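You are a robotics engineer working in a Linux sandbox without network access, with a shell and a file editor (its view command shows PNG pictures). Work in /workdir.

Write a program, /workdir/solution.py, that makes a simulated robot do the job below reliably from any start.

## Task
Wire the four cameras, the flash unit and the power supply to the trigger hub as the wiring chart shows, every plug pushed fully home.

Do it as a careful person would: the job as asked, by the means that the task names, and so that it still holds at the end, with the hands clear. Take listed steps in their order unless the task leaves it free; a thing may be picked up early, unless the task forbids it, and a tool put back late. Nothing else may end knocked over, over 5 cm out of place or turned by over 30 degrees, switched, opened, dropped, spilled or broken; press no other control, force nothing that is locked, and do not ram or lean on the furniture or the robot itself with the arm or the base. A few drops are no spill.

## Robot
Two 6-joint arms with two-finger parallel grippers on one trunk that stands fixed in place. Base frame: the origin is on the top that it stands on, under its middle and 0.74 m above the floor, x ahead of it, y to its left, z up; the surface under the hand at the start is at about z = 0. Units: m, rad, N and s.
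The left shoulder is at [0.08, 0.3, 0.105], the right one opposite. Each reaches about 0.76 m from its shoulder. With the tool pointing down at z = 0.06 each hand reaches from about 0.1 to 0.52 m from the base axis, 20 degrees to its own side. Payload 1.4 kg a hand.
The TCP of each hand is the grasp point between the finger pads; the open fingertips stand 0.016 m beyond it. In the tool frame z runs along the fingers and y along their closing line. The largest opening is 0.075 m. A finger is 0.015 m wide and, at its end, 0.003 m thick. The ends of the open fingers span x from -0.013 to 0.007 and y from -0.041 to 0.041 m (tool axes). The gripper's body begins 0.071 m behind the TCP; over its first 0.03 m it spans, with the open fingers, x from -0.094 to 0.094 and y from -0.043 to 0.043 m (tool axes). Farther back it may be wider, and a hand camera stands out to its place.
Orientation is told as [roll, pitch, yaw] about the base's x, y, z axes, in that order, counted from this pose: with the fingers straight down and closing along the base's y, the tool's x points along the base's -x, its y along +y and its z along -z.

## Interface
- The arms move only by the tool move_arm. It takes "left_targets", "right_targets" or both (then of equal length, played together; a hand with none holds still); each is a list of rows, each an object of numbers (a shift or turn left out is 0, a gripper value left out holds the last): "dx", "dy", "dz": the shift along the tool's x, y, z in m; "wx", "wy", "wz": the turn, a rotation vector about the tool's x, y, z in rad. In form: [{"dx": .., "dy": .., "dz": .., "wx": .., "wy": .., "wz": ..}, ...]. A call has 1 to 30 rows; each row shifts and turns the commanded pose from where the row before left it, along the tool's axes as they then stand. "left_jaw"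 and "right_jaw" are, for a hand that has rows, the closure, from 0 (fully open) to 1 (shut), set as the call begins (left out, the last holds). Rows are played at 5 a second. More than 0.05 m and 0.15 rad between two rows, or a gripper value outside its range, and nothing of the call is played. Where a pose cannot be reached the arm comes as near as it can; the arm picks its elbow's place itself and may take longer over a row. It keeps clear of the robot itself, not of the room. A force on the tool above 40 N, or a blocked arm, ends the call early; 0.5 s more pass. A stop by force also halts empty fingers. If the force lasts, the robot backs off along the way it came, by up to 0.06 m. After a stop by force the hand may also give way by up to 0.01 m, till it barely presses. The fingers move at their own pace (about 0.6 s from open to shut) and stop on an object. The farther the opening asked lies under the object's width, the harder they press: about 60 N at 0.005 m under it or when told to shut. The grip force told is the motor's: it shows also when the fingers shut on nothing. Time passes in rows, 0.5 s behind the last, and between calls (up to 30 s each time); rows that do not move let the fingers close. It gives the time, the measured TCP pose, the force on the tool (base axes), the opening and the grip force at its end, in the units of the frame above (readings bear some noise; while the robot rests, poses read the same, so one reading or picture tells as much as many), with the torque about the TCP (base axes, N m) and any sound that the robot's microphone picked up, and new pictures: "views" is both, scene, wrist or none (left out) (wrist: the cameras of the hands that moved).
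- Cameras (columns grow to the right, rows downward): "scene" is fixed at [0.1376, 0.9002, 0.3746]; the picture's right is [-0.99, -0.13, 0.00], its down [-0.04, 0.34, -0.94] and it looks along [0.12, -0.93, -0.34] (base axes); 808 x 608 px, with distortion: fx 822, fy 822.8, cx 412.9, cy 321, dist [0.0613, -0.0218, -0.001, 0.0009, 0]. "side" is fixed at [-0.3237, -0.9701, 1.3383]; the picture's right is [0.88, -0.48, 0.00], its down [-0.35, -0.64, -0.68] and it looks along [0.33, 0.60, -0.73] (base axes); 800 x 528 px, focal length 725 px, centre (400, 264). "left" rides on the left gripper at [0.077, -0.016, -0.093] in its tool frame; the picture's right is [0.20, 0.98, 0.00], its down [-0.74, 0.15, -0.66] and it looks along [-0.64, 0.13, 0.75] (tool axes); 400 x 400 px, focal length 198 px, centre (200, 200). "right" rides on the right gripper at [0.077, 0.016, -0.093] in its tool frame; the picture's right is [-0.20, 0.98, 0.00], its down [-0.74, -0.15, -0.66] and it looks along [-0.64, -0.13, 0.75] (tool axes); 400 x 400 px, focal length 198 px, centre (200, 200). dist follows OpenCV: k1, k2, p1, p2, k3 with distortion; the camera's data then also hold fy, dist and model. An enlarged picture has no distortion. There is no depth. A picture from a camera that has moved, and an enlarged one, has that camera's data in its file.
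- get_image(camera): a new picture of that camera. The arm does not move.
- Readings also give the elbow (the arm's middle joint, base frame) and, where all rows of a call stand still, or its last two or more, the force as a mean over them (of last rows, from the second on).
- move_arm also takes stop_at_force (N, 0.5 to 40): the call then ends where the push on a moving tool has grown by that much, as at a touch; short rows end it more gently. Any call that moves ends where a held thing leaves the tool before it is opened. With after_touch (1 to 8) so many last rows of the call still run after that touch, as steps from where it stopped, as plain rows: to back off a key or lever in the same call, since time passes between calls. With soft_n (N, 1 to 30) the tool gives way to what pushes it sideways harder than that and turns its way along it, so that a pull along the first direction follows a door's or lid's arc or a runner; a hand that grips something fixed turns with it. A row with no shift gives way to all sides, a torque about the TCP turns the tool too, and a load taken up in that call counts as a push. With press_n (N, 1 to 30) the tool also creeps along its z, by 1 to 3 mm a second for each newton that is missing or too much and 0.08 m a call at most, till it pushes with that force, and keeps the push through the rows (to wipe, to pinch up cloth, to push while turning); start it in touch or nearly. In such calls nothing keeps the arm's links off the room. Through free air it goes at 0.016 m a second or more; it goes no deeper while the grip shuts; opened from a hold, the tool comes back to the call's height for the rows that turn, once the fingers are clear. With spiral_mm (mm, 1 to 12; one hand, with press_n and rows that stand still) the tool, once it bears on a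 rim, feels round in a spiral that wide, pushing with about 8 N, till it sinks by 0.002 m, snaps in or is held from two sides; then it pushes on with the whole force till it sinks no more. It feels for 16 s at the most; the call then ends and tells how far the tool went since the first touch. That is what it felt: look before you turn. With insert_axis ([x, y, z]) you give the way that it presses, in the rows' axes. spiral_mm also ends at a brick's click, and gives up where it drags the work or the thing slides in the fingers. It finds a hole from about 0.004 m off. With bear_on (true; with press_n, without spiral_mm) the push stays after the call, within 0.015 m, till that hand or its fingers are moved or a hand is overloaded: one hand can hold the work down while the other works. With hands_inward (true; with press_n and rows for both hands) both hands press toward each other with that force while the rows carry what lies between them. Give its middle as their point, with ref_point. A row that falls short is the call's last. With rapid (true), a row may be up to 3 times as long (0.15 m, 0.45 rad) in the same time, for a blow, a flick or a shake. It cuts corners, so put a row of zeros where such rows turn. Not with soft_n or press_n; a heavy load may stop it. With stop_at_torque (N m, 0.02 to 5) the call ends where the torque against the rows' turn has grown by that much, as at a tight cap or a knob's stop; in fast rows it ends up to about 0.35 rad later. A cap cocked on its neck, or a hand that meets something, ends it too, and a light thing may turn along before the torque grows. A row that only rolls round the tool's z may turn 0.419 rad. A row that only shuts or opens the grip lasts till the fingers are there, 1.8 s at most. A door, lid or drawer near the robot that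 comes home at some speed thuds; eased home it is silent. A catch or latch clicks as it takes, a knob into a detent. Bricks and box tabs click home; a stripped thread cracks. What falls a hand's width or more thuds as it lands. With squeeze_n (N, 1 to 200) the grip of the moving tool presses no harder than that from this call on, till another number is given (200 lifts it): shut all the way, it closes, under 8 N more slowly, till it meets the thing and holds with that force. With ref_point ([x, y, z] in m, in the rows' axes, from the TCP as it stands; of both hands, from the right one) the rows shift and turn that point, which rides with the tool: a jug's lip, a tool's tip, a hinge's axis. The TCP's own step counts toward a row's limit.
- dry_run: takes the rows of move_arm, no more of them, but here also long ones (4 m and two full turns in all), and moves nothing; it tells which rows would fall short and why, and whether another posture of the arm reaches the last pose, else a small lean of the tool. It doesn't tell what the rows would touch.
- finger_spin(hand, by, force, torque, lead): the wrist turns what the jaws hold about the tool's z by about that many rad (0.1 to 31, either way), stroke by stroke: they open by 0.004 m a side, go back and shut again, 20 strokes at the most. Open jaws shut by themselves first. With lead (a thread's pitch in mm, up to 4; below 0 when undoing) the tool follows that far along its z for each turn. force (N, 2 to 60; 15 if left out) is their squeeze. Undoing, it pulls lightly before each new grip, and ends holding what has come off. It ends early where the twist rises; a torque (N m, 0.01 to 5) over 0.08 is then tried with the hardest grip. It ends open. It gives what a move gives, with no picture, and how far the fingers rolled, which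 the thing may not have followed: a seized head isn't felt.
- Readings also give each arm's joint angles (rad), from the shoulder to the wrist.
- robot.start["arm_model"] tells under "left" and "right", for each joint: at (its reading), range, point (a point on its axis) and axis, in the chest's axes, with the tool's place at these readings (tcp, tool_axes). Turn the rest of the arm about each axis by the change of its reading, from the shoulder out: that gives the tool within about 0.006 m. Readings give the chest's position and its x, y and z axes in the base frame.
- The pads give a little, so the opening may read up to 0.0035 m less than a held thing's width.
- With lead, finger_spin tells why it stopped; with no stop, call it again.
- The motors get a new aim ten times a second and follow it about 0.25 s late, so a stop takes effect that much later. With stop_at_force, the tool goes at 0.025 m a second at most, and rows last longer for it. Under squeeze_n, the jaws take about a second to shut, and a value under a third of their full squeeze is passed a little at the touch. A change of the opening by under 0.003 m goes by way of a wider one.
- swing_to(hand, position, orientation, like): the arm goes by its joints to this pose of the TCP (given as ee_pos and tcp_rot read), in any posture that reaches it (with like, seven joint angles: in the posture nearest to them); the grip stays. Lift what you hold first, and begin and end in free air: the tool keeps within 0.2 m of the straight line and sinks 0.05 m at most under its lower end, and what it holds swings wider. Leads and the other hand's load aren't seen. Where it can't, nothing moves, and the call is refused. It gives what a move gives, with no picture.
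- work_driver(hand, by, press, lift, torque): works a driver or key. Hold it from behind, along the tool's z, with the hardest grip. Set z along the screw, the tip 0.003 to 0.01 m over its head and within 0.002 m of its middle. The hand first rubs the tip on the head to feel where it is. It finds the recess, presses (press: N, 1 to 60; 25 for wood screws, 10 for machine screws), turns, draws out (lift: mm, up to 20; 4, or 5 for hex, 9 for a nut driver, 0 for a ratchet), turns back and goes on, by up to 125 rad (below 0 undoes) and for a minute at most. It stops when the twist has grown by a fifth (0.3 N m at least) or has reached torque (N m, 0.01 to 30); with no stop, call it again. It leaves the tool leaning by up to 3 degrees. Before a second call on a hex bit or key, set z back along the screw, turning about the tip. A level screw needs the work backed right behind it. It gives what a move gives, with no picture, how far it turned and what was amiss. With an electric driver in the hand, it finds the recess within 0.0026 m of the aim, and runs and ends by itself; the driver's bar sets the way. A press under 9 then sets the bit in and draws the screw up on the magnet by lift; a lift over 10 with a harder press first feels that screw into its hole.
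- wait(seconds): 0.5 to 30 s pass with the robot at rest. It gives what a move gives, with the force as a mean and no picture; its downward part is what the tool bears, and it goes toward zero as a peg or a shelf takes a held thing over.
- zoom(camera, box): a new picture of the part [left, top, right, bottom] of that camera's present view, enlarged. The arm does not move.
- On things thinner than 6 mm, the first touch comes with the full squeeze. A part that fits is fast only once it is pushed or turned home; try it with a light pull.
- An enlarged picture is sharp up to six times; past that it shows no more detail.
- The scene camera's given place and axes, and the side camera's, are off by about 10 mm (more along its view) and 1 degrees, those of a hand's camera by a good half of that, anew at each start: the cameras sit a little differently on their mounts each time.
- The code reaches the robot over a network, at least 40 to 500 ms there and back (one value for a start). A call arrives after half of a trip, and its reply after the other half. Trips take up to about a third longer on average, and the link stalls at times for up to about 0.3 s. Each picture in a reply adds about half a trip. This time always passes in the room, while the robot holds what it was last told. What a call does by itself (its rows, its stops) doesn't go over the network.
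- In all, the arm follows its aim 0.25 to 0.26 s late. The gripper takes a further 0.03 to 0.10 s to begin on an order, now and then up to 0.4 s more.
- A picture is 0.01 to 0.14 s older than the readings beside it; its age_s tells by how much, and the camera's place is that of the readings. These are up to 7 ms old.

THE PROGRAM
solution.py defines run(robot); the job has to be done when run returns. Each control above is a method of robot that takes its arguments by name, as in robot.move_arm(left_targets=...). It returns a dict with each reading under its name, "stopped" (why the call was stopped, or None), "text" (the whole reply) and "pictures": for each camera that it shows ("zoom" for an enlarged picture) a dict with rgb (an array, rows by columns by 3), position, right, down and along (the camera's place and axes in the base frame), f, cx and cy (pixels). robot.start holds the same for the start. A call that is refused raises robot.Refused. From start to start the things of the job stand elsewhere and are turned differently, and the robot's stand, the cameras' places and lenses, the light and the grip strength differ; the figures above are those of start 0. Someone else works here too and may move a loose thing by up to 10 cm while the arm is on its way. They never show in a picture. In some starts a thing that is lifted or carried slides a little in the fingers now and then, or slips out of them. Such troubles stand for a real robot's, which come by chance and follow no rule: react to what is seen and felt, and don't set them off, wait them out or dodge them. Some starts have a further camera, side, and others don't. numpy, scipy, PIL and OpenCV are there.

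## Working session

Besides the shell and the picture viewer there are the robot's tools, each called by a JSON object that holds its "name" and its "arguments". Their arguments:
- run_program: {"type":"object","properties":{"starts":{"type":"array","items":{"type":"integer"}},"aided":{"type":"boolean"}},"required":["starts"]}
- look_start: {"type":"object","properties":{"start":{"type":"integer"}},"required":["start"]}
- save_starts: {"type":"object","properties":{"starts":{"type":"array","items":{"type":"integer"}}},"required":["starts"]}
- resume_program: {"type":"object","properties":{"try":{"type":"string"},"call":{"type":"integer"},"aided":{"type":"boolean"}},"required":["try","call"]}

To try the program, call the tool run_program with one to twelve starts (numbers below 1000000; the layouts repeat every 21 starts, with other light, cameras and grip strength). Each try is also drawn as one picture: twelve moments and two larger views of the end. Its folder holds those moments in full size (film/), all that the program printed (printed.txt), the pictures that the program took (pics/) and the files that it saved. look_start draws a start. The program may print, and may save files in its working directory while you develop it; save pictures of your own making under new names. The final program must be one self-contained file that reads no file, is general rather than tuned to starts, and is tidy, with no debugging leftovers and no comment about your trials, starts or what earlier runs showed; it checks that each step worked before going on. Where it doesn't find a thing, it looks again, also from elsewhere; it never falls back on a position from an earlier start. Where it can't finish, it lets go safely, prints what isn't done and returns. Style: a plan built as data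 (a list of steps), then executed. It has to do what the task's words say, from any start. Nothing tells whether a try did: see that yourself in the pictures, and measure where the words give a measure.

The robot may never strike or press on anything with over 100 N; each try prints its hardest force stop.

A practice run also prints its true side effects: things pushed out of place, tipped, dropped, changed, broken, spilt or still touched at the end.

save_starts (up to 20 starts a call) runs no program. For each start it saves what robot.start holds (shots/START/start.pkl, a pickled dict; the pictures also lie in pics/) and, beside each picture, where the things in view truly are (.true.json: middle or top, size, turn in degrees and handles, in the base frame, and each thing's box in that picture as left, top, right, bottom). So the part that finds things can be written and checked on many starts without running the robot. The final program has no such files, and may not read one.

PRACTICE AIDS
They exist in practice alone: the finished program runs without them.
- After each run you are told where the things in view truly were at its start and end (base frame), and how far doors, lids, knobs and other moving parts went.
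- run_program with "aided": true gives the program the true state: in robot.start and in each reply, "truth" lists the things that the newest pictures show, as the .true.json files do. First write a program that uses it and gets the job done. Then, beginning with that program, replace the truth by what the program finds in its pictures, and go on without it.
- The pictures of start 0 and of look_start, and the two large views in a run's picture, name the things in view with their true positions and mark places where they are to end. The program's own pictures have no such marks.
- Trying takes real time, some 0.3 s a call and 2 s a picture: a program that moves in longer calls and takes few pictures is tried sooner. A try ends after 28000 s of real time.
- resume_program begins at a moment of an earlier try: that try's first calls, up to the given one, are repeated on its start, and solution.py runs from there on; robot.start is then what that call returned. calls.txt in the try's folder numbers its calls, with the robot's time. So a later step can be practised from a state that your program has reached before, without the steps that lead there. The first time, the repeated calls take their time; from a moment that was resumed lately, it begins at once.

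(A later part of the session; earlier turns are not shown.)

```bash
cd /workdir && sed -n 420,900p solution.py
```

```text
    middle = int(views[0].pixels(inverse(views[0].chain.mount)[:3, 3])[0])
    tips = []
    for columns in (slice(0, middle), slice(middle, None)):
        half = np.zeros_like(dark)
        half[:, columns] = dark[:, columns]
        rows, cols = np.nonzero(half)
        end = rows <= rows.min() + 3
        tips.append((cols[end].mean(), rows[end].mean() - 2))
    return views[0].directions(tips)


def cross_rays(poses, rays):
    """Where pairs of rays come closest, how far along each that is, and the angle they miss by."""
    origins = poses[:, :, :3, 3]
    rays = (poses[:, :, :3, :3] @ rays[..., None])[..., 0]
    base, normal = origins[:, 1] - origins[:, 0], np.cross(rays[:, 0], rays[:, 1])
    ranges = np.stack([np.sum(np.cross(base, rays[:, 1 - k]) * normal, axis=1) for k in (0, 1)], 1)
    ranges /= np.sum(normal ** 2, axis=1, keepdims=True) + 1e-12
    slope = np.linalg.norm(np.cross(base[:, None], rays), axis=(1, 2))
    points = (origins + ranges[..., None] * rays).mean(axis=1)
    return points, ranges, np.sum(base * normal, axis=1) / (slope + 1e-9)


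def features(view):
    """Rays to a view's small features, in the camera's axes, and their descriptions."""
    scale = 2 if view.focal < 300 else 1
    grey = cv2.resize(cv2.cvtColor(view.rgb, cv2.COLOR_RGB2GRAY), None, fx=scale, fy=scale,
                      interpolation=cv2.INTER_CUBIC)
    free = cv2.resize((view.free > 0.99).astype(np.uint8), None, fx=scale, fy=scale)
    points, descriptions = cv2.SIFT_create(900, contrastThreshold=0.02).detectAndCompute(grey, free)
    small = [i for i, point in enumerate(points) if point.size < 8 * scale]
    pixels = (np.array([points[i].pt for i in small]).reshape(-1, 2) + 0.25) / scale - 0.5
    return view.directions(pixels), unit(descriptions[small]) if small else None


def matched_rays(views):
    """Features seen in two views: the views' numbers and the two rays in camera axes."""
    found, matches = [features(view) for view in views], []
    for a, b in itertools.combinations(range(len(views)), 2):
        (rays_a, looks_a), (rays_b, looks_b) = found[a], found[b]
        if np.linalg.norm(views[a].eye - views[b].eye) < 0.03 or min(len(rays_a), len(rays_b)) < 8:
            continue
        unlike = 1 - looks_a @ looks_b.T
        partner, best = unlike.argmin(axis=1), unlike.min(axis=1)
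        unlike[np.arange(len(partner)), partner] = 1
        for i in np.nonzero(best < 0.5 * unlike.min(axis=1))[0]:
            matches.append((a, b, *rays_a[i], *rays_b[partner[i]]))
    matches = np.random.default_rng(0).permutation(np.array(matches).reshape(-1, 8))
    return matches[:, :2].astype(int), matches[:, 2:].reshape(-1, 2, 3)


class Calibration:
    """Fits the arms' errors so that matched rays meet and the fingertips show where they are."""

    def __init__(self, views, tips):
        self.views, self.tips = views, tips
        self.pairs, self.rays = matched_rays(views)
        if len(self.pairs) < 100:
            raise Trouble("the pictures have too little in common")

    def poses(self):
        poses = np.empty((len(self.views), 4, 4))
        for chain in self.tips:
            own = [i for i, view in enumerate(self.views) if view.chain is chain]
            poses[own] = chain.true_pose(np.array([self.views[i].angles for i in own])) @ chain.mount
        return poses

    def crossings(self):
        return cross_rays(self.poses()[self.pairs], self.rays)

    def points(self):
        """The near features whose rays meet."""
        points, ranges, miss = self.crossings()
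        return points[(np.abs(miss) < 0.003) & (ranges.min(axis=1) > 0.05) & (ranges.max(axis=1) < 0.5)]

    def sample(self, width):
        """A few fitting matches for each pair of views, with their weights."""
        _, ranges, miss = self.crossings()
        usable = (ranges.min(axis=1) > 0.05) & (ranges.max(axis=1) < 0.9) & (np.abs(miss) < 4 * width)
        pair = self.pairs @ (len(self.views), 1)
        chosen = np.concatenate([np.nonzero(usable & (pair == p))[0][:8] for p in np.unique(pair)])
        return self.pairs[chosen], self.rays[chosen], 1 / np.sqrt(width * 0.003) / (1 + (miss[chosen] / width) ** 2)

    def fit(self, widths, guess=(), more=lambda poses, unknowns: []):
        """One round for each tolerated miss; more gives the misfits of further unknowns."""
        count = len(self.tips) * len(ERROR_SPREAD)
        ends = [FINGERTIP + side * (FULL_OPENING + FINGER[0, 4]) / 2 * LEFT for side in (-1, 1)]

        def misfit(unknowns, pairs, rays, weights):
            parts = []
            for chain, errors in zip(self.tips, unknowns[:count].reshape(len(self.tips), -1)):
                chain.errors = errors.copy()
                tips = unit(apply(inverse(chain.mount), ends)) - self.tips[chain]
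                parts += [tips.ravel() / 0.001, errors / ERROR_SPREAD]
            poses = self.poses()
            miss = cross_rays(poses[pairs], rays)[2]
            return np.concatenate([miss * weights, *parts, more(poses, unknowns[count:])])

        unknowns = np.concatenate([chain.errors for chain in self.tips] + [guess])
        for width in widths:
            sample = self.sample(width)
            misfits = misfit(unknowns, *sample)
            slopes = [(misfit(unknowns + step, *sample) - misfits) / 1e-6 for step in 1e-6 * np.eye(len(unknowns))]
            unknowns = unknowns - np.linalg.lstsq(np.transpose(slopes), misfits, rcond=None)[0]
            misfit(unknowns, *sample)
        for view in self.views:
            view.locate()
        return unknowns[count:]


# ---------------------------------------------------------------- the row of devices

@dataclass(frozen=True)
class Kind:
    """The measures of a kind of plug and its socket."""
    name: str
    width: float
    height: float
    rounding: float
    tip: float
    hole: tuple


BODY, RELIEF = 28 * MM, 9 * MM
DATA = Kind("data", 17 * MM, 11 * MM, 2.5 * MM, 9 * MM, (13.0 * MM, 5.5 * MM))
POWER = Kind("power", 12 * MM, 12 * MM, 3 * MM, 9 * MM, (6.3 * MM,))
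SYNC = Kind("sync", 12 * MM, 12 * MM, 3 * MM, 14 * MM, (4.3 * MM,))
KINDS = (DATA, POWER, SYNC)


@dataclass(frozen=True)
class Socket:
    name: str
    kind: Kind
    y: float

    @property
    def place(self):
        return self.y * LEFT + SOCKET_HEIGHT * UP


SOCKET_HEIGHT = 0.050
SUPPLY, FLASH = Socket("the supply's OUT", POWER, 0.3), Socket("the flash's SYNC", SYNC, -0.3)
HUB_POWER, HUB_FLASH = Socket("POWER", POWER, 0.1), Socket("FLASH", SYNC, -0.1)
HUB_PORTS = [Socket(f"CAM {i + 1}", DATA, 0.06 - 0.04 * i) for i in range(4)]
CAMERAS = [Socket(f"camera {i + 1} from the left", DATA, y)
           for i, y in enumerate((0.228, 0.165, -0.165, -0.228))]
SOCKETS = [SUPPLY, FLASH, HUB_POWER, HUB_FLASH, *HUB_PORTS, *CAMERAS]
HUES = {"red": (0, 14), "yellow": (48, 10), "green": (125, 35), "blue": (220, 30)}  # middle, width
CHART_DEPTH = 0.13


def outline_kernels(kind, pitch):
    """The direction in which it gets brighter round a socket's hole, across and down."""
    steps = np.arange(-int(0.009 / pitch), int(0.009 / pitch) + 1) * pitch
    across, down = np.meshgrid(steps, steps)
    if kind is DATA:
        outside = np.maximum(abs(across) - kind.hole[0] / 2, abs(down) - kind.hole[1] / 2)
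    else:
        outside = np.hypot(across, down) - kind.hole[0] / 2
    down, across = np.gradient(np.tanh(outside / (0.35 * MM)))
    across *= 2 if kind is DATA else 1
    total = np.hypot(across, down).sum()
    return (across / total).astype(np.float32), (down / total).astype(np.float32)


def socket_likeness(view, points, kind, pitch):
    """How like a socket each of a grid of points looks, and how much of its outline shows."""
    colours, seen = view.unwarp(points)
    seen = ndimage.binary_erosion(seen, iterations=3, border_value=1)
    light = cv2.GaussianBlur(np.log(colours.max(axis=2) + 15), (0, 0), 0.25 * MM / pitch)
    down, across = np.gradient(light, pitch / MM)
    scale = (seen / (np.hypot(across, down) + 0.15)).astype(np.float32)
    kernels = outline_kernels(kind, pitch)
    likeness = sum(cv2.filter2D(slope * scale, -1, kernel)
                   for slope, kernel in zip((across, down), kernels))
    return likeness, cv2.filter2D(seen.astype(np.float32), -1, np.hypot(*kernels))


def front_plane(points):
    """A frame on the upright plane on which most low features lie, its x pointing away."""
    points = points[(points[:, 2] > 0.015) & (points[:, 2] < 0.065) & (points[:, 0] > 0.3)]
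    edges, slopes = np.arange(0.3, 0.62, 0.0005), np.arange(-0.3, 0.3, 0.002)
    votes = [np.histogram(points[:, 0] - slope * points[:, 1], edges)[0] for slope in slopes]
    i, j = peak(ndimage.gaussian_filter1d(np.array(votes, float), 2))
    near = np.abs(points[:, 0] - slopes[i] * points[:, 1] - edges[j]) < 0.002
    if near.sum() < 15:
        raise Trouble("the devices' front faces were not found")
    slope, distance = np.polyfit(points[near, 1], points[near, 0], 1)
    return frame(distance * AHEAD, turn(-np.arctan(slope) * UP))


def row_on_plane(views, plane):
    """The row's frame: where on the plane the pattern of the twelve sockets fits best."""
    pitch = 0.5 * MM
    ys, zs = np.arange(-0.48, 0.48, pitch), np.arange(0.025, 0.07, pitch)
    points = apply(plane, grid(0, np.outer(zs, UP), np.outer(ys, LEFT)))
    best = {kind: ndimage.maximum_filter(
        np.max([socket_likeness(view, points, kind, pitch)[0] for view in views], axis=0), 9)
        for kind in KINDS}
    score = sum(np.roll(best[socket.kind], -round(socket.y / pitch), axis=1) for socket in SOCKETS)
    i, j = peak(ndimage.gaussian_filter(score, 3))
    return plane @ frame(ys[j] * LEFT + (zs[i] - SOCKET_HEIGHT) * UP)


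def socket_sightings(views, row):
    """Each clear sight of a socket: the view's number, the socket and the ray in camera axes."""
    pitch, sightings = 0.2 * MM, []
    steps = np.arange(-80, 81) * pitch
    near = np.hypot(*np.meshgrid(steps, steps)) < 0.007
    for (number, view), socket in itertools.product(enumerate(views), SOCKETS):
        sight = socket.place - apply(inverse(row), view.eye)
        if np.linalg.norm(sight) / view.focal > 0.9 * MM or unit(sight)[0] < 0.5:
            continue
        points = apply(row, grid(socket.place, np.outer(steps, UP), np.outer(steps, LEFT)))
        likeness, shown = socket_likeness(view, points, socket.kind, pitch)
        best = peak(likeness * near)
        if likeness[best] > 0.4 and shown[best] > 0.95:
            sightings.append((number, socket, view.directions(view.project(points[best]))))
    return sightings


def find_row(calibration, close_views):
    """Calibrate, find the row of sockets, and make its frame the one of all poses."""
    calibration.fit(np.geomspace(0.08, 0.002, 24))
    row = row_on_plane(close_views, front_plane(calibration.points()))
    for _ in range(2):
        sightings = socket_sightings(calibration.views, row)
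        if len({socket for _, socket, _ in sightings}) < 6:
            raise Trouble("too few sockets were seen")
        numbers, sockets, rays = map(np.array, zip(*sightings))
        places = np.array([socket.place for socket in sockets])

        def moved(change):
            return row @ nudge([*change[:4], 0, change[4]])

        def misfit(poses, change):
            seen = (poses[numbers, :3, :3] @ rays[..., None])[..., 0]
            miss = np.cross(unit(apply(moved(change), places) - poses[numbers, :3, 3]), seen) / 0.0015
            return (miss / (1 + np.sum(miss ** 2, axis=1, keepdims=True) / 9) ** 0.25).ravel()

        row = moved(calibration.fit([0.002] * 4, np.zeros(5), misfit))
    for chain in calibration.tips:
        chain.world = inverse(row)
    for view in calibration.views:
        view.locate()


def colour_masks(colours):
    """For each of the cameras' colours, where a picture has it."""
    hue, saturation, value = cv2.split(cv2.cvtColor(colours, cv2.COLOR_RGB2HSV))
    strong = (saturation > 0.45) & (value > 50)
    return {name: strong & (np.abs((hue - middle + 180) % 360 - 180) < width)
            for name, (middle, width) in HUES.items()}


def camera_sockets(views):
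    """The cameras' sockets, by the colour of the face round each."""
    counts = np.zeros((len(CAMERAS), len(HUES)))
    around = np.linspace(-0.015, 0.015, 15)
    for (i, socket), view in itertools.product(enumerate(CAMERAS), views):
        if unit(socket.place - view.eye)[0] > 0.5:
            colours, seen = view.unwarp(grid(socket.place, np.outer(around, UP), np.outer(around, LEFT)))
            counts[i] += [np.sum(mask & seen) for mask in colour_masks(colours).values()]
    if sorted(counts.argmax(axis=1)) != list(range(len(HUES))):
        raise Trouble("the cameras' colours could not be told apart")
    return {list(HUES)[best]: socket for best, socket in zip(counts.argmax(axis=1), CAMERAS)}


def chart_order(views):
    """The cameras' colours as the chart lists them against CAM 1 to CAM 4, from the top down."""
    zs, ys = np.arange(0.09, 0.34, 0.002), np.arange(-0.25, 0.25, 0.002)
    points = grid(CHART_DEPTH * AHEAD, np.outer(zs, UP), np.outer(ys, LEFT))
    above = dict.fromkeys(itertools.permutations(HUES, 2), 0)
    for view in views:
        if view.eye[2] < 0.1:
            continue
        colours, seen = view.unwarp(points)
        heights = {name: np.median(np.nonzero(mask & seen)[0])
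                   for name, mask in colour_masks(colours).items() if np.sum(mask & seen) > 50}
        for upper, lower in itertools.permutations(heights, 2):
            above[upper, lower] += np.sign(heights[upper] - heights[lower])
    order = max(itertools.permutations(HUES),
                key=lambda order: sum(above[pair] for pair in itertools.combinations(order, 2)))
    if min(above[pair] for pair in zip(order, order[1:])) <= 0:
        raise Trouble("the chart could not be read")
    return order


# ---------------------------------------------------------------- the leads on the table

ROW_ENDS = (-0.331, 0.336)  # the y between which the devices stand
CABLE_LENGTH = 0.34


@dataclass(eq=False)
class Plug:
    """A loose plug. Its frame lies in the middle of its body's front, with x along the tip."""
    kind: Kind
    pose: np.ndarray
    score: float = 0.0
    seen: bool = True  # whether pose is where it was last seen, rather than a guess
    failed: tuple = ()  # the grasps that did not get hold of it
    moves: int = 0  # how often it has been laid elsewhere
    pinned: bool = False  # whether a cable has been seen to lie across its body

    @property
    def middle(self):
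        return apply(self.pose, -BODY / 2 * AHEAD)

    @property
    def tail(self):
        return apply(self.pose, -(BODY + RELIEF) * AHEAD)


def plug_pose(middle, angle):
    return frame(middle, turn(angle * UP)) @ frame(BODY / 2 * AHEAD)


def ramp_up(values, low, high):
    return np.clip((values - low) / (high - low), 0, 1)


def lead_colours(colours, seen):
    """For each kind, how much each pixel has its lead's colour rather than the table's."""
    red, green, blue = np.moveaxis(np.log(colours + 8), -1, 0)
    warmth, redness = red - blue, red - green
    wood = seen & (warmth > 0.3) & (warmth < 1.4) & (redness > 0.05) & (redness < 0.5)
    if wood.sum() < 200:
        return {kind: np.zeros_like(red) for kind in KINDS}
    orange = 0.6 * redness + 0.4 * warmth
    clipped = ramp_up(colours[..., 0], 245, 254)  # there is more red than such a pixel tells
    warmth, light = warmth / np.median(warmth[wood]), red - np.median(red[wood])
    return {DATA: ramp_up(warmth, 0.88, 0.5) * ramp_up(light, -0.15, -0.35),
            SYNC: ramp_up(warmth, 0.65, 0.35) * ramp_up(light, -0.35, -0.2),
            POWER: ramp_up(orange - np.median(orange[wood]) + 0.07 * clipped, 0.14, 0.29)}


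def behind_devices(points, eye):
    """Whether the devices hide these points of the table from an eye in front of them."""
    part = eye[0] / np.minimum(eye[0] - points[..., 0], -1e-6)
    crossing = eye[1] + part * (points[..., 1] - eye[1])
    low, high = np.minimum(crossing, points[..., 1]), np.maximum(crossing, points[..., 1])
    return (points[..., 0] > -0.001) & (high > ROW_ENDS[0]) & (low < ROW_ENDS[1])


def plug_zones(kind, angle, pitch):
    """Averaging weights for a plug that points this way: its body, its cable and what is round it."""
    steps = np.arange(-int(0.034 / pitch), int(0.034 / pitch) + 1) * pitch
    y, x = np.meshgrid(steps, steps)
    along = (x * np.cos(angle) + y * np.sin(angle)) / MM
    aside = np.abs(y * np.cos(angle) - x * np.sin(angle)) / MM
    half, tip = kind.width / 2 / MM, kind.tip / MM
    core, flanks, cable, sides, neck, ahead = (zone / zone.sum() for zone in (
        (np.abs(along) < 13) & (aside < 3),
        (np.abs(along) < 13) & (aside > 3) & (aside < half - 0.5),
        (along > -32) & (along < -16) & (aside < 1.8),
        (np.abs(along) < 13) & (aside > half + 2.5) & (aside < half + 6),
        (along > -28) & (along < -18) & (aside > 5.5) & (aside < 9),
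        (along > 16 + tip) & (along < 24 + tip) & (aside < 4)))
    return np.array([0.2 * core + 0.8 * flanks, cable, 0.45 * sides + 0.35 * neck + 0.2 * ahead], np.float32)


class TableMap:
    """Where the leads' colours lie on the table, put together from views.

    colour comes from the best view of each place. lying is that part of it on which the
    other views agree, so that it leaves out what hangs in the air.
    """

    def __init__(self, views, low, high, pitch=1.25 * MM, height=0.005):
        self.low, self.pitch = np.array(low), pitch
        xs, ys = (np.arange(a, b, pitch) for a, b in zip(low, high))
        self.points = grid(height * UP, np.outer(xs, AHEAD), np.outer(ys, LEFT))
        weights, shares = [], []
        for view in views:
            colours, seen = view.unwarp(self.points)
            seen &= ~behind_devices(self.points, view.eye)
            sight = view.eye - self.points
            weights.append(seen * view.focal / 1000 * sight[..., 2] ** 2 / np.sum(sight ** 2, -1) ** 1.5)
            shares.append(lead_colours(colours, seen))
        weights = np.array(weights)
        total, good = np.sum(weights ** 6, axis=0) + 1e-9, weights > 0.3 * weights.max(axis=0)
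        self.seen, self.colour, self.lying = total > 1e-5, {}, {}
        for kind in KINDS:
            layers = np.array([share[kind] for share in shares])
            self.colour[kind] = (self.seen * np.sum(weights ** 6 * layers, axis=0) / total).astype(np.float32)
            agreed = np.where(good, ndimage.maximum_filter(layers, (1, 3, 3)), 1).min(axis=0)
            self.lying[kind] = np.minimum(self.colour[kind], agreed).astype(np.float32)

    def at(self, image, points):
        cells = (points[..., :2] - self.low) / self.pitch
        return ndimage.map_coordinates(image, np.moveaxis(cells, -1, 0), order=1)

    def plugs(self, kind, least=0.4, hints=()):
        """Everything that looks like a plug of this kind, the best first.

        hints are plugs, each with a factor for how much more likely one is to lie just so.
        """
        angles = np.linspace(-np.pi, np.pi, 72, endpoint=False)
        zones = np.array([plug_zones(kind, angle, self.pitch) for angle in angles])
        size = zones.shape[-1]
        filled = ndimage.uniform_filter(self.colour[kind], round(0.006 / self.pitch)) > 0.75

        def means(image, zone):
            windows = sliding_window_view(np.pad(image, size // 2), (size, size))[filled]
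            return windows.reshape(-1, size ** 2) @ zones[:, zone].reshape(-1, size ** 2).T

        body = means(0.6 * self.colour[kind] + 0.4 * self.lying[kind], 0)
        around = means(0.3 * self.colour[kind] + 0.7 * self.lying[kind], 2)
        scores = body * (0.7 + 0.3 * means(self.colour[kind], 1) - around)
        scores *= 0.9 + 0.1 * np.cos(angles)  # in doubt, a plug points to the devices
        points, found = self.points[filled], []
        for plug, factor in hints:
            scores[np.ix_(np.linalg.norm(points - plug.middle, axis=1) < 0.015,
                          np.abs(wrap(angles - heading(plug.pose))) < 0.5)] *= factor
        best = scores.max(axis=1)
        while best.max(initial=0) > least:
            i = best.argmax()
            pose = plug_pose([*points[i, :2], kind.height / 2], angles[scores[i].argmax()])
            found.append(Plug(kind, pose, float(best[i])))
            local = np.abs(apply(inverse(pose), points) + BODY / 2 * AHEAD)
            best[(local[:, 0] < 0.026) & (local[:, 1] < 0.011)] = 0
        return found

    def follow(self, plug, others):
        """Follow a plug's cable. Gives, for each of the other plugs, the cost of reaching it and the way there."""
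        step, bends = 0.005, np.array([0, -0.1, 0.1, -0.22, 0.22, -0.38, 0.38])
        cable = ndimage.maximum_filter(cv2.GaussianBlur(self.colour[plug.kind], (0, 0), 0.6), 2)
        cable = np.where(self.seen, np.minimum(cable / 0.7, 1), 0.6)
        trails = (plug.tail[:2] + np.outer([-0.002, 0, 0.002], plug.pose[:2, 1]))[:, None]
        angles, costs = np.full(3, heading(plug.pose) + np.pi), np.zeros(3)
        arrivals = [(np.inf, None)] * len(others)
        for length in np.arange(step, CABLE_LENGTH + 0.05, step):
            angles = (angles[:, None] + bends).ravel()
            places = np.repeat(trails[:, -1], len(bends), 0) + step * np.c_[np.cos(angles), np.sin(angles)]
            costs = (costs[:, None] + 4 * bends ** 2).ravel() + 1 - self.at(cable, places)
            order = np.argsort(costs)
            cells = np.round(np.c_[places / 0.002, angles / 0.2]).astype(int)[order] @ (1, 1000, 10 ** 6)
            best = order[np.sort(np.unique(cells, return_index=True)[1])[:300]]
            places, angles, costs = places[best], angles[best], costs[best]
            trails = np.concatenate([trails[best // len(bends)], places[:, None]], axis=1)
            for k, other in enumerate(others):
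                totals = (costs + np.sum((places - other.tail[:2]) ** 2, axis=1) / 0.005 ** 2
                          + wrap(angles - heading(other.pose)) ** 2 / 0.4 ** 2 + ((length - CABLE_LENGTH) / 0.015) ** 2)
                if totals.min() < arrivals[k][0]:
                    arrivals[k] = totals.min(), trails[totals.argmin()]
        return arrivals


# ---------------------------------------------------------------- a plug seen from close by

def plug_parts(kind):
    """Points whose hulls are a plug's body, strain relief, tip and the start of its cable."""
    def rings(*rings):
        turns = np.linspace(0, 2 * np.pi, 16, endpoint=False)
        return np.array([(x, r * np.cos(a), r * np.sin(a)) for x, r in rings for a in turns])

    rounding, signs = kind.rounding, np.array(list(itertools.product((-1, 1), repeat=3)))
    ball = rounding * unit(np.array(list(itertools.product((-1.0, 0.0, 1.0), repeat=3))))
    corners = signs * (np.array([BODY, kind.width, kind.height]) / 2 - rounding) - BODY / 2 * AHEAD
    tail = -BODY - RELIEF
    if kind is DATA:
        tip = signs * (kind.tip / 2, 6 * MM, 2.25 * MM) + kind.tip / 2 * AHEAD
    else:
        radius = (kind.hole[0] - 0.8 * MM) / 2
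        tip = rings((0, radius), (kind.tip - radius, radius), (kind.tip, radius / 2))
    return ((corners[:, None] + ball).reshape(-1, 3), rings((-BODY, 3.7 * MM), (tail, 2.6 * MM)), tip,
            rings((tail, 2.5 * MM), (tail - 0.02, 6 * MM)))


def plug_outline(view, kind, pose):
    """Points on the outline of a plug's body and relief, with the outward normals in the picture."""
    hulls = []
    for part in plug_parts(kind):
        pixels = view.project(apply(pose, part))
        order = cv2.convexHull(pixels.astype(np.float32), returnPoints=False)[:, 0]
        edges = np.roll(pixels[order], -1, axis=0) - pixels[order]
        hulls.append((part[order], pixels[order], edges, unit(edges)[:, ::-1] * (1, -1)))
    points, normals = [], []
    for (corners, _, edges, outward), covers, count in ((hulls[0], (1, 3), 120), (hulls[1], (0, 3), 40)):
```

```bash
cd /workdir && cat u83.py && python u83.py 053 0 6 v/a.png; python u83.py 053 6 12 v/b.png; ls v | head -3
```

```text
import sys,glob,os,numpy as np
from PIL import Image, ImageDraw
run=sys.argv[1]; ds=sorted(glob.glob(f'runs/{run}_start*')); a,b=int(sys.argv[2]),int(sys.argv[3]); ds=ds[a:b]
n=6; S=250
M=Image.new('RGB',(n*S,len(ds)*S))
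for r,d in enumerate(ds):
    fs=sorted(glob.glob(d+'/pics/*_zoom.png'),key=lambda f:int(os.path.basename(f).split('_')[0]))[-n:]
    for c,f in enumerate(fs):
        im=np.asarray(Image.open(f).convert('RGB').resize((S,S),Image.LANCZOS))/255.
        im=Image.fromarray((255*im**0.6).astype(np.uint8)); ImageDraw.Draw(im).text((3,3),d.split('start')[1]+' '+os.path.basename(f)[:4],fill=(255,0,255)); M.paste(im,(c*S,r*S))
M.save(sys.argv[4])
008_start0_ba.pkl
008_start0_m.pkl
008_start0_ortho.png
```

{"name": "run_program", "arguments": {"starts": [6012,6013,6014,6015,6016,6017,6018,6019,6020,6021,6022,6023]}}

```text
start 6012: the program ran to its end; ended at 1599 s after 868 calls; force stops 0; side effects: none; picture: runs/054_start6012/film.png
truly, at the start (base frame, m): power lead middle [0.234, 0.338, 0.003]; power plug middle [0.328, 0.394, 0.006], turned -76.0 degrees; power plug middle [0.344, 0.33, 0.006], turned -82.0 degrees; sync lead middle [0.273, -0.335, 0.003]; sync plug middle [0.364, -0.27, 0.006], turned -73.0 degrees; sync plug middle [0.385, -0.335, 0.006], turned -73.0 degrees; data lead middle [0.225, 0.239, 0.003]; data plug middle [0.321, 0.28, 0.006], turned -86.0 degrees; data plug middle [0.336, 0.219, 0.006], turned -89.0 degrees; data lead middle [0.24, 0.067, 0.004]; data plug middle [0.328, 0.133, 0.006], turned -71.0 degrees; data plug middle [0.349, 0.069, 0.006], turned -72.0 degrees; data lead middle [0.216, 0.002, 0.004]; data plug middle [0.326, 0.001, 0.006], turned -107.0 degrees; data plug middle [0.303, -0.063, 0.006], turned -109.0 degrees; data lead middle [0.327, -0.089, 0.003]
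truly, at the end (base frame, m): power lead middle [0.329, 0.24, 0.028]; power plug middle [0.421, 0.34, 0.049], turned -90.0 degrees; power plug middle [0.421, 0.14, 0.05], turned -90.0 degrees; sync lead middle [0.329, -0.159, 0.027]; sync plug middle [0.423, -0.06, 0.05], turned -90.0 degrees; sync plug middle [0.423, -0.26, 0.049], turned -91.0 degrees; data lead middle [0.326, 0.184, 0.026]; data plug middle [0.421, 0.268, 0.05], turned -90.0 degrees; data plug middle [0.421, 0.1, 0.05], turned -90.0 degrees; data lead middle [0.329, 0.11, 0.027]; data plug middle [0.421, 0.205, 0.05], turned -90.0 degrees; data plug middle [0.421, 0.06, 0.05], turned -90.0 degrees; data lead middle [0.339, -0.031, 0.026]; data plug middle [0.421, -0.02, 0.05], turned -91.0 degrees; data plug middle [0.421, -0.125, 0.05], turned -91.0 degrees; data lead middle [0.34, -0.1, 0.026]
plug in the other end of the lead of the yellow camera: a pose is out of the right arm's reach
plug in the other end of the lead of the yellow camera: the plug lies otherwise than it seemed
All six leads are plugged in.

start 6013: the program ran to its end; ended at 1662 s after 785 calls; force stops 0; side effects: none; picture: runs/054_start6013/film.png
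truly, at the start (base frame, m): power lead middle [0.278, 0.301, 0.003]; power plug middle [0.387, 0.316, 0.006], turned -100.0 degrees; power plug middle [0.375, 0.249, 0.006], turned -100.0 degrees; sync lead middle [0.288, -0.321, 0.003]; sync plug middle [0.392, -0.267, 0.006], turned -90.0 degrees; sync plug middle [0.392, -0.335, 0.006], turned -90.0 degrees; data lead middle [0.272, 0.077, 0.003]; data plug middle [0.348, 0.156, 0.006], turned -62.0 degrees; data plug middle [0.38, 0.097, 0.006], turned -61.0 degrees; data lead middle [0.215, -0.025, 0.003]; data plug middle [0.312, 0.026, 0.006], turned -76.0 degrees; data plug middle [0.323, -0.039, 0.006], turned -80.0 degrees; data lead middle [0.326, -0.065, 0.003]; data plug middle [0.41, 0.011, 0.006], turned -107.0 degrees; data plug middle [0.39, -0.055, 0.006], turned -107.0 degrees; data lead middle [0.207, -0.262, 0.003]
truly, at the end (base frame, m): power lead middle [0.329, 0.14, 0.03]; power plug middle [0.421, 0.24, 0.049], turned -90.0 degrees; power plug middle [0.421, 0.04, 0.05], turned -90.0 degrees; sync lead middle [0.331, -0.267, 0.027]; sync plug middle [0.423, -0.16, 0.05], turned -90.0 degrees; sync plug middle [0.423, -0.36, 0.05], turned -90.0 degrees; data lead middle [0.325, 0.084, 0.027]; data plug middle [0.421, 0.168, 0.05], turned -90.0 degrees; data plug middle [0.421, 0.0, 0.05], turned -90.0 degrees; data lead middle [0.324, 0.033, 0.025]; data plug middle [0.421, 0.105, 0.05], turned -90.0 degrees; data plug middle [0.421, -0.04, 0.05], turned -90.0 degrees; data lead middle [0.34, -0.204, 0.032]; data plug middle [0.421, -0.08, 0.049], turned -90.0 degrees; data plug middle [0.421, -0.288, 0.05], turned -90.0 degrees; data lead middle [0.322, -0.168, 0.024]
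plug in one end of the lead of the green camera: something is in the fingers' way
plug in one end of the lead of the green camera: something is in the fingers' way
All six leads are plugged in.

start 6014: the program ran to its end; ended at 1200 s after 735 calls; force stops 0; side effects: none; picture: runs/054_start6014/film.png
truly, at the start (base frame, m): power lead middle [0.229, 0.37, 0.003]; power plug middle [0.334, 0.4, 0.006], turned -93.0 degrees; power plug middle [0.331, 0.332, 0.006], turned -93.0 degrees; sync lead middle [0.285, -0.254, 0.003]; sync plug middle [0.395, -0.233, 0.006], turned -98.0 degrees; sync plug middle [0.387, -0.301, 0.006], turned -97.0 degrees; data lead middle [0.274, 0.206, 0.003]; data plug middle [0.375, 0.248, 0.006], turned -85.0 degrees; data plug middle [0.381, 0.18, 0.006], turned -85.0 degrees; data lead middle [0.289, 0.096, 0.003]; data plug middle [0.393, 0.133, 0.006], turned -89.0 degrees; data plug middle [0.394, 0.065, 0.006], turned -89.0 degrees; data lead middle [0.232, -0.021, 0.003]; data plug middle [0.339, -0.001, 0.006], turned -98.0 degrees; data plug middle [0.33, -0.069, 0.006], turned -98.0 degrees; data lead middle [0.206, -0.213, 0.004]
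truly, at the end (base frame, m): power lead middle [0.329, 0.24, 0.029]; power plug middle [0.421, 0.34, 0.05], turned -90.0 degrees; power plug middle [0.421, 0.14, 0.05], turned -90.0 degrees; sync lead middle [0.328, -0.159, 0.031]; sync plug middle [0.423, -0.06, 0.05], turned -90.0 degrees; sync plug middle [0.423, -0.26, 0.049], turned -91.0 degrees; data lead middle [0.326, 0.184, 0.025]; data plug middle [0.421, 0.268, 0.05], turned -90.0 degrees; data plug middle [0.421, 0.1, 0.05], turned -90.0 degrees; data lead middle [0.324, 0.133, 0.026]; data plug middle [0.421, 0.205, 0.05], turned -90.0 degrees; data plug middle [0.421, 0.06, 0.05], turned -90.0 degrees; data lead middle [0.33, -0.083, 0.03]; data plug middle [0.421, 0.02, 0.05], turned -90.0 degrees; data plug middle [0.421, -0.188, 0.05], turned -90.0 degrees; data lead middle [0.321, -0.073, 0.026]
All six leads are plugged in.

start 6015: the program ran to its end; ended at 1602 s after 884 calls; force stops 0; side effects: none; picture: runs/054_start6015/film.png
truly, at the start (base frame, m): power lead middle [0.312, 0.191, 0.003]; power plug middle [0.418, 0.198, 0.006], turned -98.0 degrees; power plug middle [0.408, 0.131, 0.006], turned -98.0 degrees; sync lead middle [0.325, -0.47, 0.003]; sync plug middle [0.418, -0.406, 0.006], turned -73.0 degrees; sync plug middle [0.437, -0.471, 0.006], turned -73.0 degrees; data lead middle [0.194, 0.128, 0.004]; data plug middle [0.304, 0.141, 0.006], turned -101.0 degrees; data plug middle [0.289, 0.074, 0.006], turned -100.0 degrees; data lead middle [0.267, 0.068, 0.003]; data plug middle [0.37, 0.031, 0.006], turned -128.0 degrees; data plug middle [0.328, -0.022, 0.006], turned -128.0 degrees; data lead middle [0.285, -0.075, 0.003];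 data plug middle [0.394, -0.035, 0.006], turned -103.0 degrees; data plug middle [0.378, -0.102, 0.006], turned -103.0 degrees; data lead middle [0.28, -0.276, 0.003]
truly, at the end (base frame, m): power lead middle [0.329, 0.143, 0.027]; power plug middle [0.421, 0.24, 0.049], turned -89.0 degrees; power plug middle [0.421, 0.04, 0.05], turned -90.0 degrees; sync lead middle [0.328, -0.259, 0.03]; sync plug middle [0.423, -0.16, 0.05], turned -90.0 degrees; sync plug middle [0.423, -0.36, 0.049], turned -90.0 degrees; data lead middle [0.324, 0.084, 0.03]; data plug middle [0.421, 0.168, 0.05], turned -90.0 degrees; data plug middle [0.421, 0.0, 0.05], turned -91.0 degrees; data lead middle [0.324, 0.033, 0.025]; data plug middle [0.421, 0.105, 0.05], turned -90.0 degrees; data plug middle [0.421, -0.04, 0.05], turned -90.0 degrees; data lead middle [0.333, -0.196, 0.03]; data plug middle [0.421, -0.08, 0.05], turned -90.0 degrees; data plug middle [0.421, -0.288, 0.05], turned -90.0 degrees; data lead middle [0.321, -0.173, 0.025]
All six leads are plugged in.

start 6016: the program ran to its end; ended at 1336 s after 699 calls; force stops 0; side effects: none; picture: runs/054_start6016/film.png
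truly, at the start (base frame, m): power lead middle [0.24, 0.261, 0.003]; power plug middle [0.33, 0.324, 0.006], turned -73.0 degrees; power plug middle [0.349, 0.259, 0.006], turned -73.0 degrees; sync lead middle [0.174, -0.379, 0.003]; sync plug middle [0.274, -0.328, 0.006], turned -81.0 degrees; sync plug middle [0.285, -0.395, 0.006], turned -81.0 degrees; data lead middle [0.226, 0.09, 0.003]; data plug middle [0.298, 0.173, 0.006], turned -59.0 degrees; data plug middle [0.333, 0.114, 0.006], turned -59.0 degrees; data lead middle [0.283, -0.017, 0.003]; data plug middle [0.387, 0.019, 0.006], turned -89.0 degrees; data plug middle [0.388, -0.049, 0.006], turned -89.0 degrees; data lead middle [0.208, -0.142, 0.004]; data plug middle [0.311, -0.102, 0.006], turned -88.0 degrees; data plug middle [0.314, -0.17, 0.006], turned -87.0 degrees; data lead middle [0.298, -0.19, 0.003]
truly, at the end (base frame, m): power lead middle [0.329, 0.14, 0.03]; power plug middle [0.421, 0.24, 0.05], turned -90.0 degrees; power plug middle [0.421, 0.04, 0.05], turned -90.0 degrees; sync lead middle [0.328, -0.259, 0.032]; sync plug middle [0.423, -0.16, 0.05], turned -90.0 degrees; sync plug middle [0.423, -0.36, 0.05], turned -90.0 degrees; data lead middle [0.325, 0.084, 0.028]; data plug middle [0.421, 0.168, 0.05], turned -90.0 degrees; data plug middle [0.421, 0.0, 0.05], turned -90.0 degrees; data lead middle [0.324, 0.032, 0.025]; data plug middle [0.421, 0.105, 0.05], turned -90.0 degrees; data plug middle [0.421, -0.04, 0.05], turned -90.0 degrees; data lead middle [0.33, -0.184, 0.032]; data plug middle [0.421, -0.08, 0.05], turned -90.0 degrees; data plug middle [0.421, -0.288, 0.05], turned -90.0 degrees; data lead middle [0.321, -0.172, 0.025]
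All six leads are plugged in.

start 6017: the program ran to its end; ended at 1423 s after 758 calls; force stops 0; side effects: none; picture: runs/054_start6017/film.png
truly, at the start (base frame, m): power lead middle [0.206, 0.323, 0.029]; power plug middle [0.296, 0.383, 0.006], turned 17.0 degrees; power plug middle [0.305, 0.302, 0.01], turned -13.0 degrees; sync lead middle [0.257, -0.306, 0.003]; sync plug middle [0.357, -0.256, 0.006], turned -82.0 degrees; sync plug middle [0.367, -0.324, 0.006], turned -82.0 degrees; data lead middle [0.247, 0.249, 0.003]; data plug middle [0.355, 0.27, 0.006], turned -97.0 degrees; data plug middle [0.346, 0.203, 0.006], turned -96.0 degrees; data lead middle [0.221, 0.089, 0.004]; data plug middle [0.321, 0.133, 0.006], turned -84.0 degrees; data plug middle [0.328, 0.067, 0.006], turned -84.0 degrees; data lead middle [0.279, 0.025, 0.003]; data plug middle [0.388, 0.023, 0.006], turned -107.0 degrees; data plug middle [0.367, -0.041, 0.006], turned -109.0 degrees; data lead middle [0.288, -0.152, 0.003]
truly, at the end (base frame, m): power lead middle [0.328, 0.241, 0.035]; power plug middle [0.421, 0.34, 0.049], turned -90.0 degrees; power plug middle [0.421, 0.14, 0.05], turned -170.0 degrees; sync lead middle [0.329, -0.159, 0.029]; sync plug middle [0.423, -0.06, 0.05], turned -90.0 degrees; sync plug middle [0.423, -0.26, 0.05], turned -90.0 degrees; data lead middle [0.326, 0.184, 0.025]; data plug middle [0.421, 0.268, 0.05], turned -90.0 degrees; data plug middle [0.421, 0.1, 0.05], turned -90.0 degrees; data lead middle [0.324, 0.132, 0.026]; data plug middle [0.421, 0.205, 0.05], turned -90.0 degrees; data plug middle [0.421, 0.06, 0.05], turned -90.0 degrees; data lead middle [0.323, -0.078, 0.023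]; data plug middle [0.421, -0.02, 0.05], turned -90.0 degrees; data plug middle [0.421, -0.125, 0.049], turned -90.0 degrees; data lead middle [0.331, -0.084, 0.027]
All six leads are plugged in.

start 6018: the program ran to its end; ended at 1687 s after 869 calls; force stops 0; side effects: none; picture: runs/054_start6018/film.png
truly, at the start (base frame, m): power lead middle [0.313, 0.45, 0.003]; power plug middle [0.419, 0.42, 0.006], turned -124.0 degrees; power plug middle [0.381, 0.364, 0.006], turned -124.0 degrees; sync lead middle [0.192, -0.248, 0.004]; sync plug middle [0.303, -0.233, 0.006], turned -98.0 degrees; sync plug middle [0.291, -0.295, 0.006], turned -98.0 degrees; data lead middle [0.201, 0.204, 0.004]; data plug middle [0.288, 0.272, 0.006], turned -69.0 degrees; data plug middle [0.309, 0.212, 0.006], turned -70.0 degrees; data lead middle [0.239, 0.12, 0.004]; data plug middle [0.349, 0.125, 0.006], turned -106.0 degrees; data plug middle [0.33, 0.059, 0.006], turned -106.0 degrees; data lead middle [0.263, -0.047, 0.003]; data plug middle [0.359, 0.005, 0.006], turned -80.0 degrees; data plug middle [0.371, -0.062, 0.006], turned -80.0 degrees; data lead middle [0.207, -0.166, 0.003]
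truly, at the end (base frame, m): power lead middle [0.329, 0.24, 0.029]; power plug middle [0.421, 0.34, 0.049], turned -90.0 degrees; power plug middle [0.421, 0.14, 0.049], turned -90.0 degrees; sync lead middle [0.328, -0.159, 0.031]; sync plug middle [0.423, -0.06, 0.05], turned -90.0 degrees; sync plug middle [0.423, -0.26, 0.049], turned -91.0 degrees; data lead middle [0.325, 0.186, 0.027]; data plug middle [0.421, 0.268, 0.05], turned -90.0 degrees; data plug middle [0.421, 0.1, 0.05], turned -90.0 degrees; data lead middle [0.324, 0.128, 0.025]; data plug middle [0.421, 0.205, 0.05], turned -90.0 degrees; data plug middle [0.421, 0.06, 0.05], turned -90.0 degrees; data lead middle [0.321, -0.074, 0.024]; data plug middle [0.421, -0.02, 0.049], turned -90.0 degrees; data plug middle [0.421, -0.125, 0.049], turned -90.0 degrees; data lead middle [0.33, -0.084, 0.03]
plug in one end of the lead of the red camera: something is in the fingers' way
plug in one end of the lead of the red camera: something is in the fingers' way
plug in one end of the lead of the red camera: something is in the fingers' way
All six leads are plugged in.

start 6019: the program ran to its end; ended at 1321 s after 960 calls; force stops 0; side effects: none; picture: runs/054_start6019/film.png
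truly, at the start (base frame, m): power lead middle [0.293, 0.271, 0.003]; power plug middle [0.373, 0.297, 0.006], turned -62.0 degrees; power plug middle [0.405, 0.237, 0.006], turned -62.0 degrees; sync lead middle [0.278, -0.282, 0.004]; sync plug middle [0.39, -0.272, 0.006], turned -102.0 degrees; sync plug middle [0.374, -0.338, 0.006], turned -104.0 degrees; data lead middle [0.177, 0.244, 0.003]; data plug middle [0.286, 0.237, 0.006], turned -111.0 degrees; data plug middle [0.262, 0.174, 0.006], turned -111.0 degrees; data lead middle [0.27, 0.143, 0.003]; data plug middle [0.383, 0.172, 0.006], turned -125.0 degrees; data plug middle [0.344, 0.116, 0.006], turned -125.0 degrees; data lead middle [0.271, 0.027, 0.003]; data plug middle [0.38, 0.018, 0.006], turned -113.0 degrees; data plug middle [0.354, -0.045, 0.006], turned -113.0 degrees; data lead middle [0.236, -0.208, 0.003]
truly, at the end (base frame, m): power lead middle [0.335, 0.257, 0.026]; power plug middle [0.421, 0.34, 0.049], turned -90.0 degrees; power plug middle [0.421, 0.14, 0.05], turned -90.0 degrees; sync lead middle [0.328, -0.159, 0.03]; sync plug middle [0.423, -0.06, 0.05], turned -89.0 degrees; sync plug middle [0.423, -0.26, 0.05], turned -91.0 degrees; data lead middle [0.326, 0.184, 0.026]; data plug middle [0.421, 0.268, 0.05], turned -90.0 degrees; data plug middle [0.421, 0.1, 0.05], turned -90.0 degrees; data lead middle [0.335, 0.103, 0.026]; data plug middle [0.421, 0.205, 0.05], turned -90.0 degrees; data plug middle [0.421, 0.06, 0.05], turned -90.0 degrees; data lead middle [0.321, -0.073, 0.025]; data plug middle [0.421, -0.02, 0.05], turned -90.0 degrees; data plug middle [0.421, -0.125, 0.05], turned -90.0 degrees; data lead middle [0.33, -0.083, 0.029]
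make room for the lead of the green camera: the plug lies otherwise than it seemed
All six leads are plugged in.

start 6020: the program ran to its end; ended at 1308 s after 742 calls; force stops 0; side effects: none; picture: runs/054_start6020/film.png
truly, at the start (base frame, m): power lead middle [0.219, 0.286, 0.003]; power plug middle [0.325, 0.314, 0.006], turned -94.0 degrees; power plug middle [0.321, 0.246, 0.006], turned -94.0 degrees; sync lead middle [0.219, -0.275, 0.004]; sync plug middle [0.329, -0.252, 0.006], turned -95.0 degrees; sync plug middle [0.322, -0.32, 0.006], turned -97.0 degrees; data lead middle [0.177, 0.172, 0.003]; data plug middle [0.287, 0.178, 0.006], turned -105.0 degrees; data plug middle [0.269, 0.113, 0.006], turned -105.0 degrees; data lead middle [0.267, 0.135, 0.008]; data plug middle [0.375, 0.135, 0.006], turned -107.0 degrees; data plug middle [0.355, 0.07, 0.006], turned -107.0 degrees; data lead middle [0.264, 0.005, 0.003]; data plug middle [0.372, 0.022, 0.006], turned -100.0 degrees; data plug middle [0.361, -0.045, 0.006], turned -100.0 degrees; data lead middle [0.243, -0.21, 0.003]
truly, at the end (base frame, m): power lead middle [0.329, 0.238, 0.027]; power plug middle [0.421, 0.34, 0.049], turned -90.0 degrees; power plug middle [0.421, 0.14, 0.05], turned -90.0 degrees; sync lead middle [0.328, -0.159, 0.031]; sync plug middle [0.423, -0.06, 0.05], turned -90.0 degrees; sync plug middle [0.423, -0.26, 0.05], turned -90.0 degrees; data lead middle [0.324, 0.132, 0.025]; data plug middle [0.421, 0.205, 0.05], turned -90.0 degrees; data plug middle [0.421, 0.06, 0.05], turned -90.0 degrees; data lead middle [0.326, 0.188, 0.027]; data plug middle [0.421, 0.268, 0.05], turned -90.0 degrees; data plug middle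 [0.421, 0.1, 0.05], turned -90.0 degrees; data lead middle [0.33, -0.084, 0.03]; data plug middle [0.421, 0.02, 0.05], turned -90.0 degrees; data plug middle [0.421, -0.188, 0.05], turned -90.0 degrees; data lead middle [0.321, -0.073, 0.026]
All six leads are plugged in.

start 6021: the program ran to its end; ended at 1292 s after 773 calls; force stops 0; side effects: none; picture: runs/054_start6021/film.png
truly, at the start (base frame, m): power lead middle [0.204, 0.357, 0.003]; power plug middle [0.313, 0.376, 0.006], turned -98.0 degrees; power plug middle [0.303, 0.308, 0.006], turned -98.0 degrees; sync lead middle [0.284, -0.363, 0.003]; sync plug middle [0.354, -0.276, 0.006], turned -57.0 degrees; sync plug middle [0.392, -0.333, 0.006], turned -57.0 degrees; data lead middle [0.183, 0.223, 0.003]; data plug middle [0.285, 0.26, 0.006], turned -88.0 degrees; data plug middle [0.288, 0.192, 0.006], turned -88.0 degrees; data lead middle [0.303, 0.127, 0.003]; data plug middle [0.384, 0.2, 0.006], turned -66.0 degrees; data plug middle [0.412, 0.138, 0.006], turned -66.0 degrees; data lead middle [0.264, -0.091, 0.004]; data plug middle [0.333, -0.006, 0.006], turned -58.0 degrees; data plug middle [0.369, -0.064, 0.006], turned -57.0 degrees; data lead middle [0.213, -0.113, 0.003]
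truly, at the end (base frame, m): power lead middle [0.329, 0.24, 0.029]; power plug middle [0.421, 0.34, 0.049], turned -90.0 degrees; power plug middle [0.421, 0.14, 0.049], turned -90.0 degrees; sync lead middle [0.328, -0.159, 0.03]; sync plug middle [0.423, -0.06, 0.05], turned -90.0 degrees; sync plug middle [0.423, -0.26, 0.05], turned -90.0 degrees; data lead middle [0.325, 0.184, 0.027]; data plug middle [0.421, 0.268, 0.05], turned -90.0 degrees; data plug middle [0.421, 0.1, 0.05], turned -90.0 degrees; data lead middle [0.324, 0.132, 0.025]; data plug middle [0.421, 0.205, 0.05], turned -90.0 degrees; data plug middle [0.421, 0.06, 0.05], turned -90.0 degrees; data lead middle [0.321, -0.073, 0.025]; data plug middle [0.421, -0.02, 0.05], turned -90.0 degrees; data plug middle [0.421, -0.125, 0.05], turned -90.0 degrees; data lead middle [0.331, -0.083, 0.029]
All six leads are plugged in.

start 6022: the program ran to its end; ended at 1362 s after 827 calls; force stops 0; side effects: none; picture: runs/054_start6022/film.png
truly, at the start (base frame, m): power lead middle [0.35, 0.463, 0.003]; power plug middle [0.454, 0.429, 0.006], turned -126.0 degrees; power plug middle [0.414, 0.374, 0.006], turned -126.0 degrees; sync lead middle [0.279, -0.287, 0.003]; sync plug middle [0.389, -0.269, 0.006], turned -99.0 degrees; sync plug middle [0.379, -0.336, 0.006], turned -99.0 degrees; data lead middle [0.284, 0.26, 0.003]; data plug middle [0.393, 0.269, 0.006], turned -103.0 degrees; data plug middle [0.377, 0.203, 0.006], turned -103.0 degrees; data lead middle [0.278, 0.129, 0.003]; data plug middle [0.388, 0.135, 0.006], turned -105.0 degrees; data plug middle [0.37, 0.069, 0.006], turned -105.0 degrees; data lead middle [0.234, 0.003, 0.003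]; data plug middle [0.34, 0.03, 0.006], turned -94.0 degrees; data plug middle [0.335, -0.038, 0.006], turned -94.0 degrees; data lead middle [0.294, -0.12, 0.003]
truly, at the end (base frame, m): power lead middle [0.329, 0.24, 0.028]; power plug middle [0.421, 0.34, 0.049], turned -90.0 degrees; power plug middle [0.421, 0.14, 0.05], turned -90.0 degrees; sync lead middle [0.328, -0.159, 0.031]; sync plug middle [0.423, -0.06, 0.05], turned -90.0 degrees; sync plug middle [0.423, -0.26, 0.049], turned -90.0 degrees; data lead middle [0.326, 0.184, 0.027]; data plug middle [0.421, 0.268, 0.05], turned -90.0 degrees; data plug middle [0.421, 0.1, 0.05], turned -90.0 degrees; data lead middle [0.324, 0.131, 0.025]; data plug middle [0.421, 0.205, 0.05], turned -90.0 degrees; data plug middle [0.421, 0.06, 0.05], turned -90.0 degrees; data lead middle [0.33, -0.084, 0.03]; data plug middle [0.421, 0.02, 0.05], turned -90.0 degrees; data plug middle [0.421, -0.188, 0.05], turned -91.0 degrees; data lead middle [0.321, -0.072, 0.026]
All six leads are plugged in.

start 6023: the program ran to its end; ended at 1421 s after 716 calls; force stops 0; side effects: none; picture: runs/054_start6023/film.png
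truly, at the start (base frame, m): power lead middle [0.224, 0.394, 0.003]; power plug middle [0.333, 0.39, 0.006], turned -110.0 degrees; power plug middle [0.31, 0.326, 0.006], turned -110.0 degrees; sync lead middle [0.227, -0.32, 0.003]; sync plug middle [0.317, -0.254, 0.006], turned -71.0 degrees; sync plug middle [0.339, -0.318, 0.006], turned -71.0 degrees; data lead middle [0.249, 0.259, 0.003]; data plug middle [0.359, 0.256, 0.006], turned -110.0 degrees; data plug middle [0.336, 0.192, 0.006], turned -110.0 degrees; data lead middle [0.275, 0.094, 0.003]; data plug middle [0.379, 0.13, 0.006], turned -89.0 degrees; data plug middle [0.38, 0.062, 0.006], turned -89.0 degrees; data lead middle [0.22, 0.019, 0.004]; data plug middle [0.331, 0.021, 0.006], turned -104.0 degrees; data plug middle [0.31, -0.042, 0.006], turned -109.0 degrees; data lead middle [0.23, -0.099, 0.003]
truly, at the end (base frame, m): power lead middle [0.329, 0.24, 0.029]; power plug middle [0.421, 0.34, 0.049], turned -90.0 degrees; power plug middle [0.421, 0.14, 0.05], turned -90.0 degrees; sync lead middle [0.328, -0.159, 0.03]; sync plug middle [0.423, -0.06, 0.05], turned -90.0 degrees; sync plug middle [0.423, -0.26, 0.049], turned -90.0 degrees; data lead middle [0.326, 0.184, 0.025]; data plug middle [0.421, 0.268, 0.05], turned -90.0 degrees; data plug middle [0.421, 0.1, 0.05], turned -91.0 degrees; data lead middle [0.324, 0.133, 0.026]; data plug middle [0.421, 0.205, 0.05], turned -90.0 degrees; data plug middle [0.421, 0.06, 0.05], turned -90.0 degrees; data lead middle [0.331, -0.084, 0.029]; data plug middle [0.421, 0.02, 0.05], turned -90.0 degrees; data plug middle [0.421, -0.188, 0.05], turned -90.0 degrees; data lead middle [0.322, -0.071, 0.025]
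All six leads are plugged in.
```

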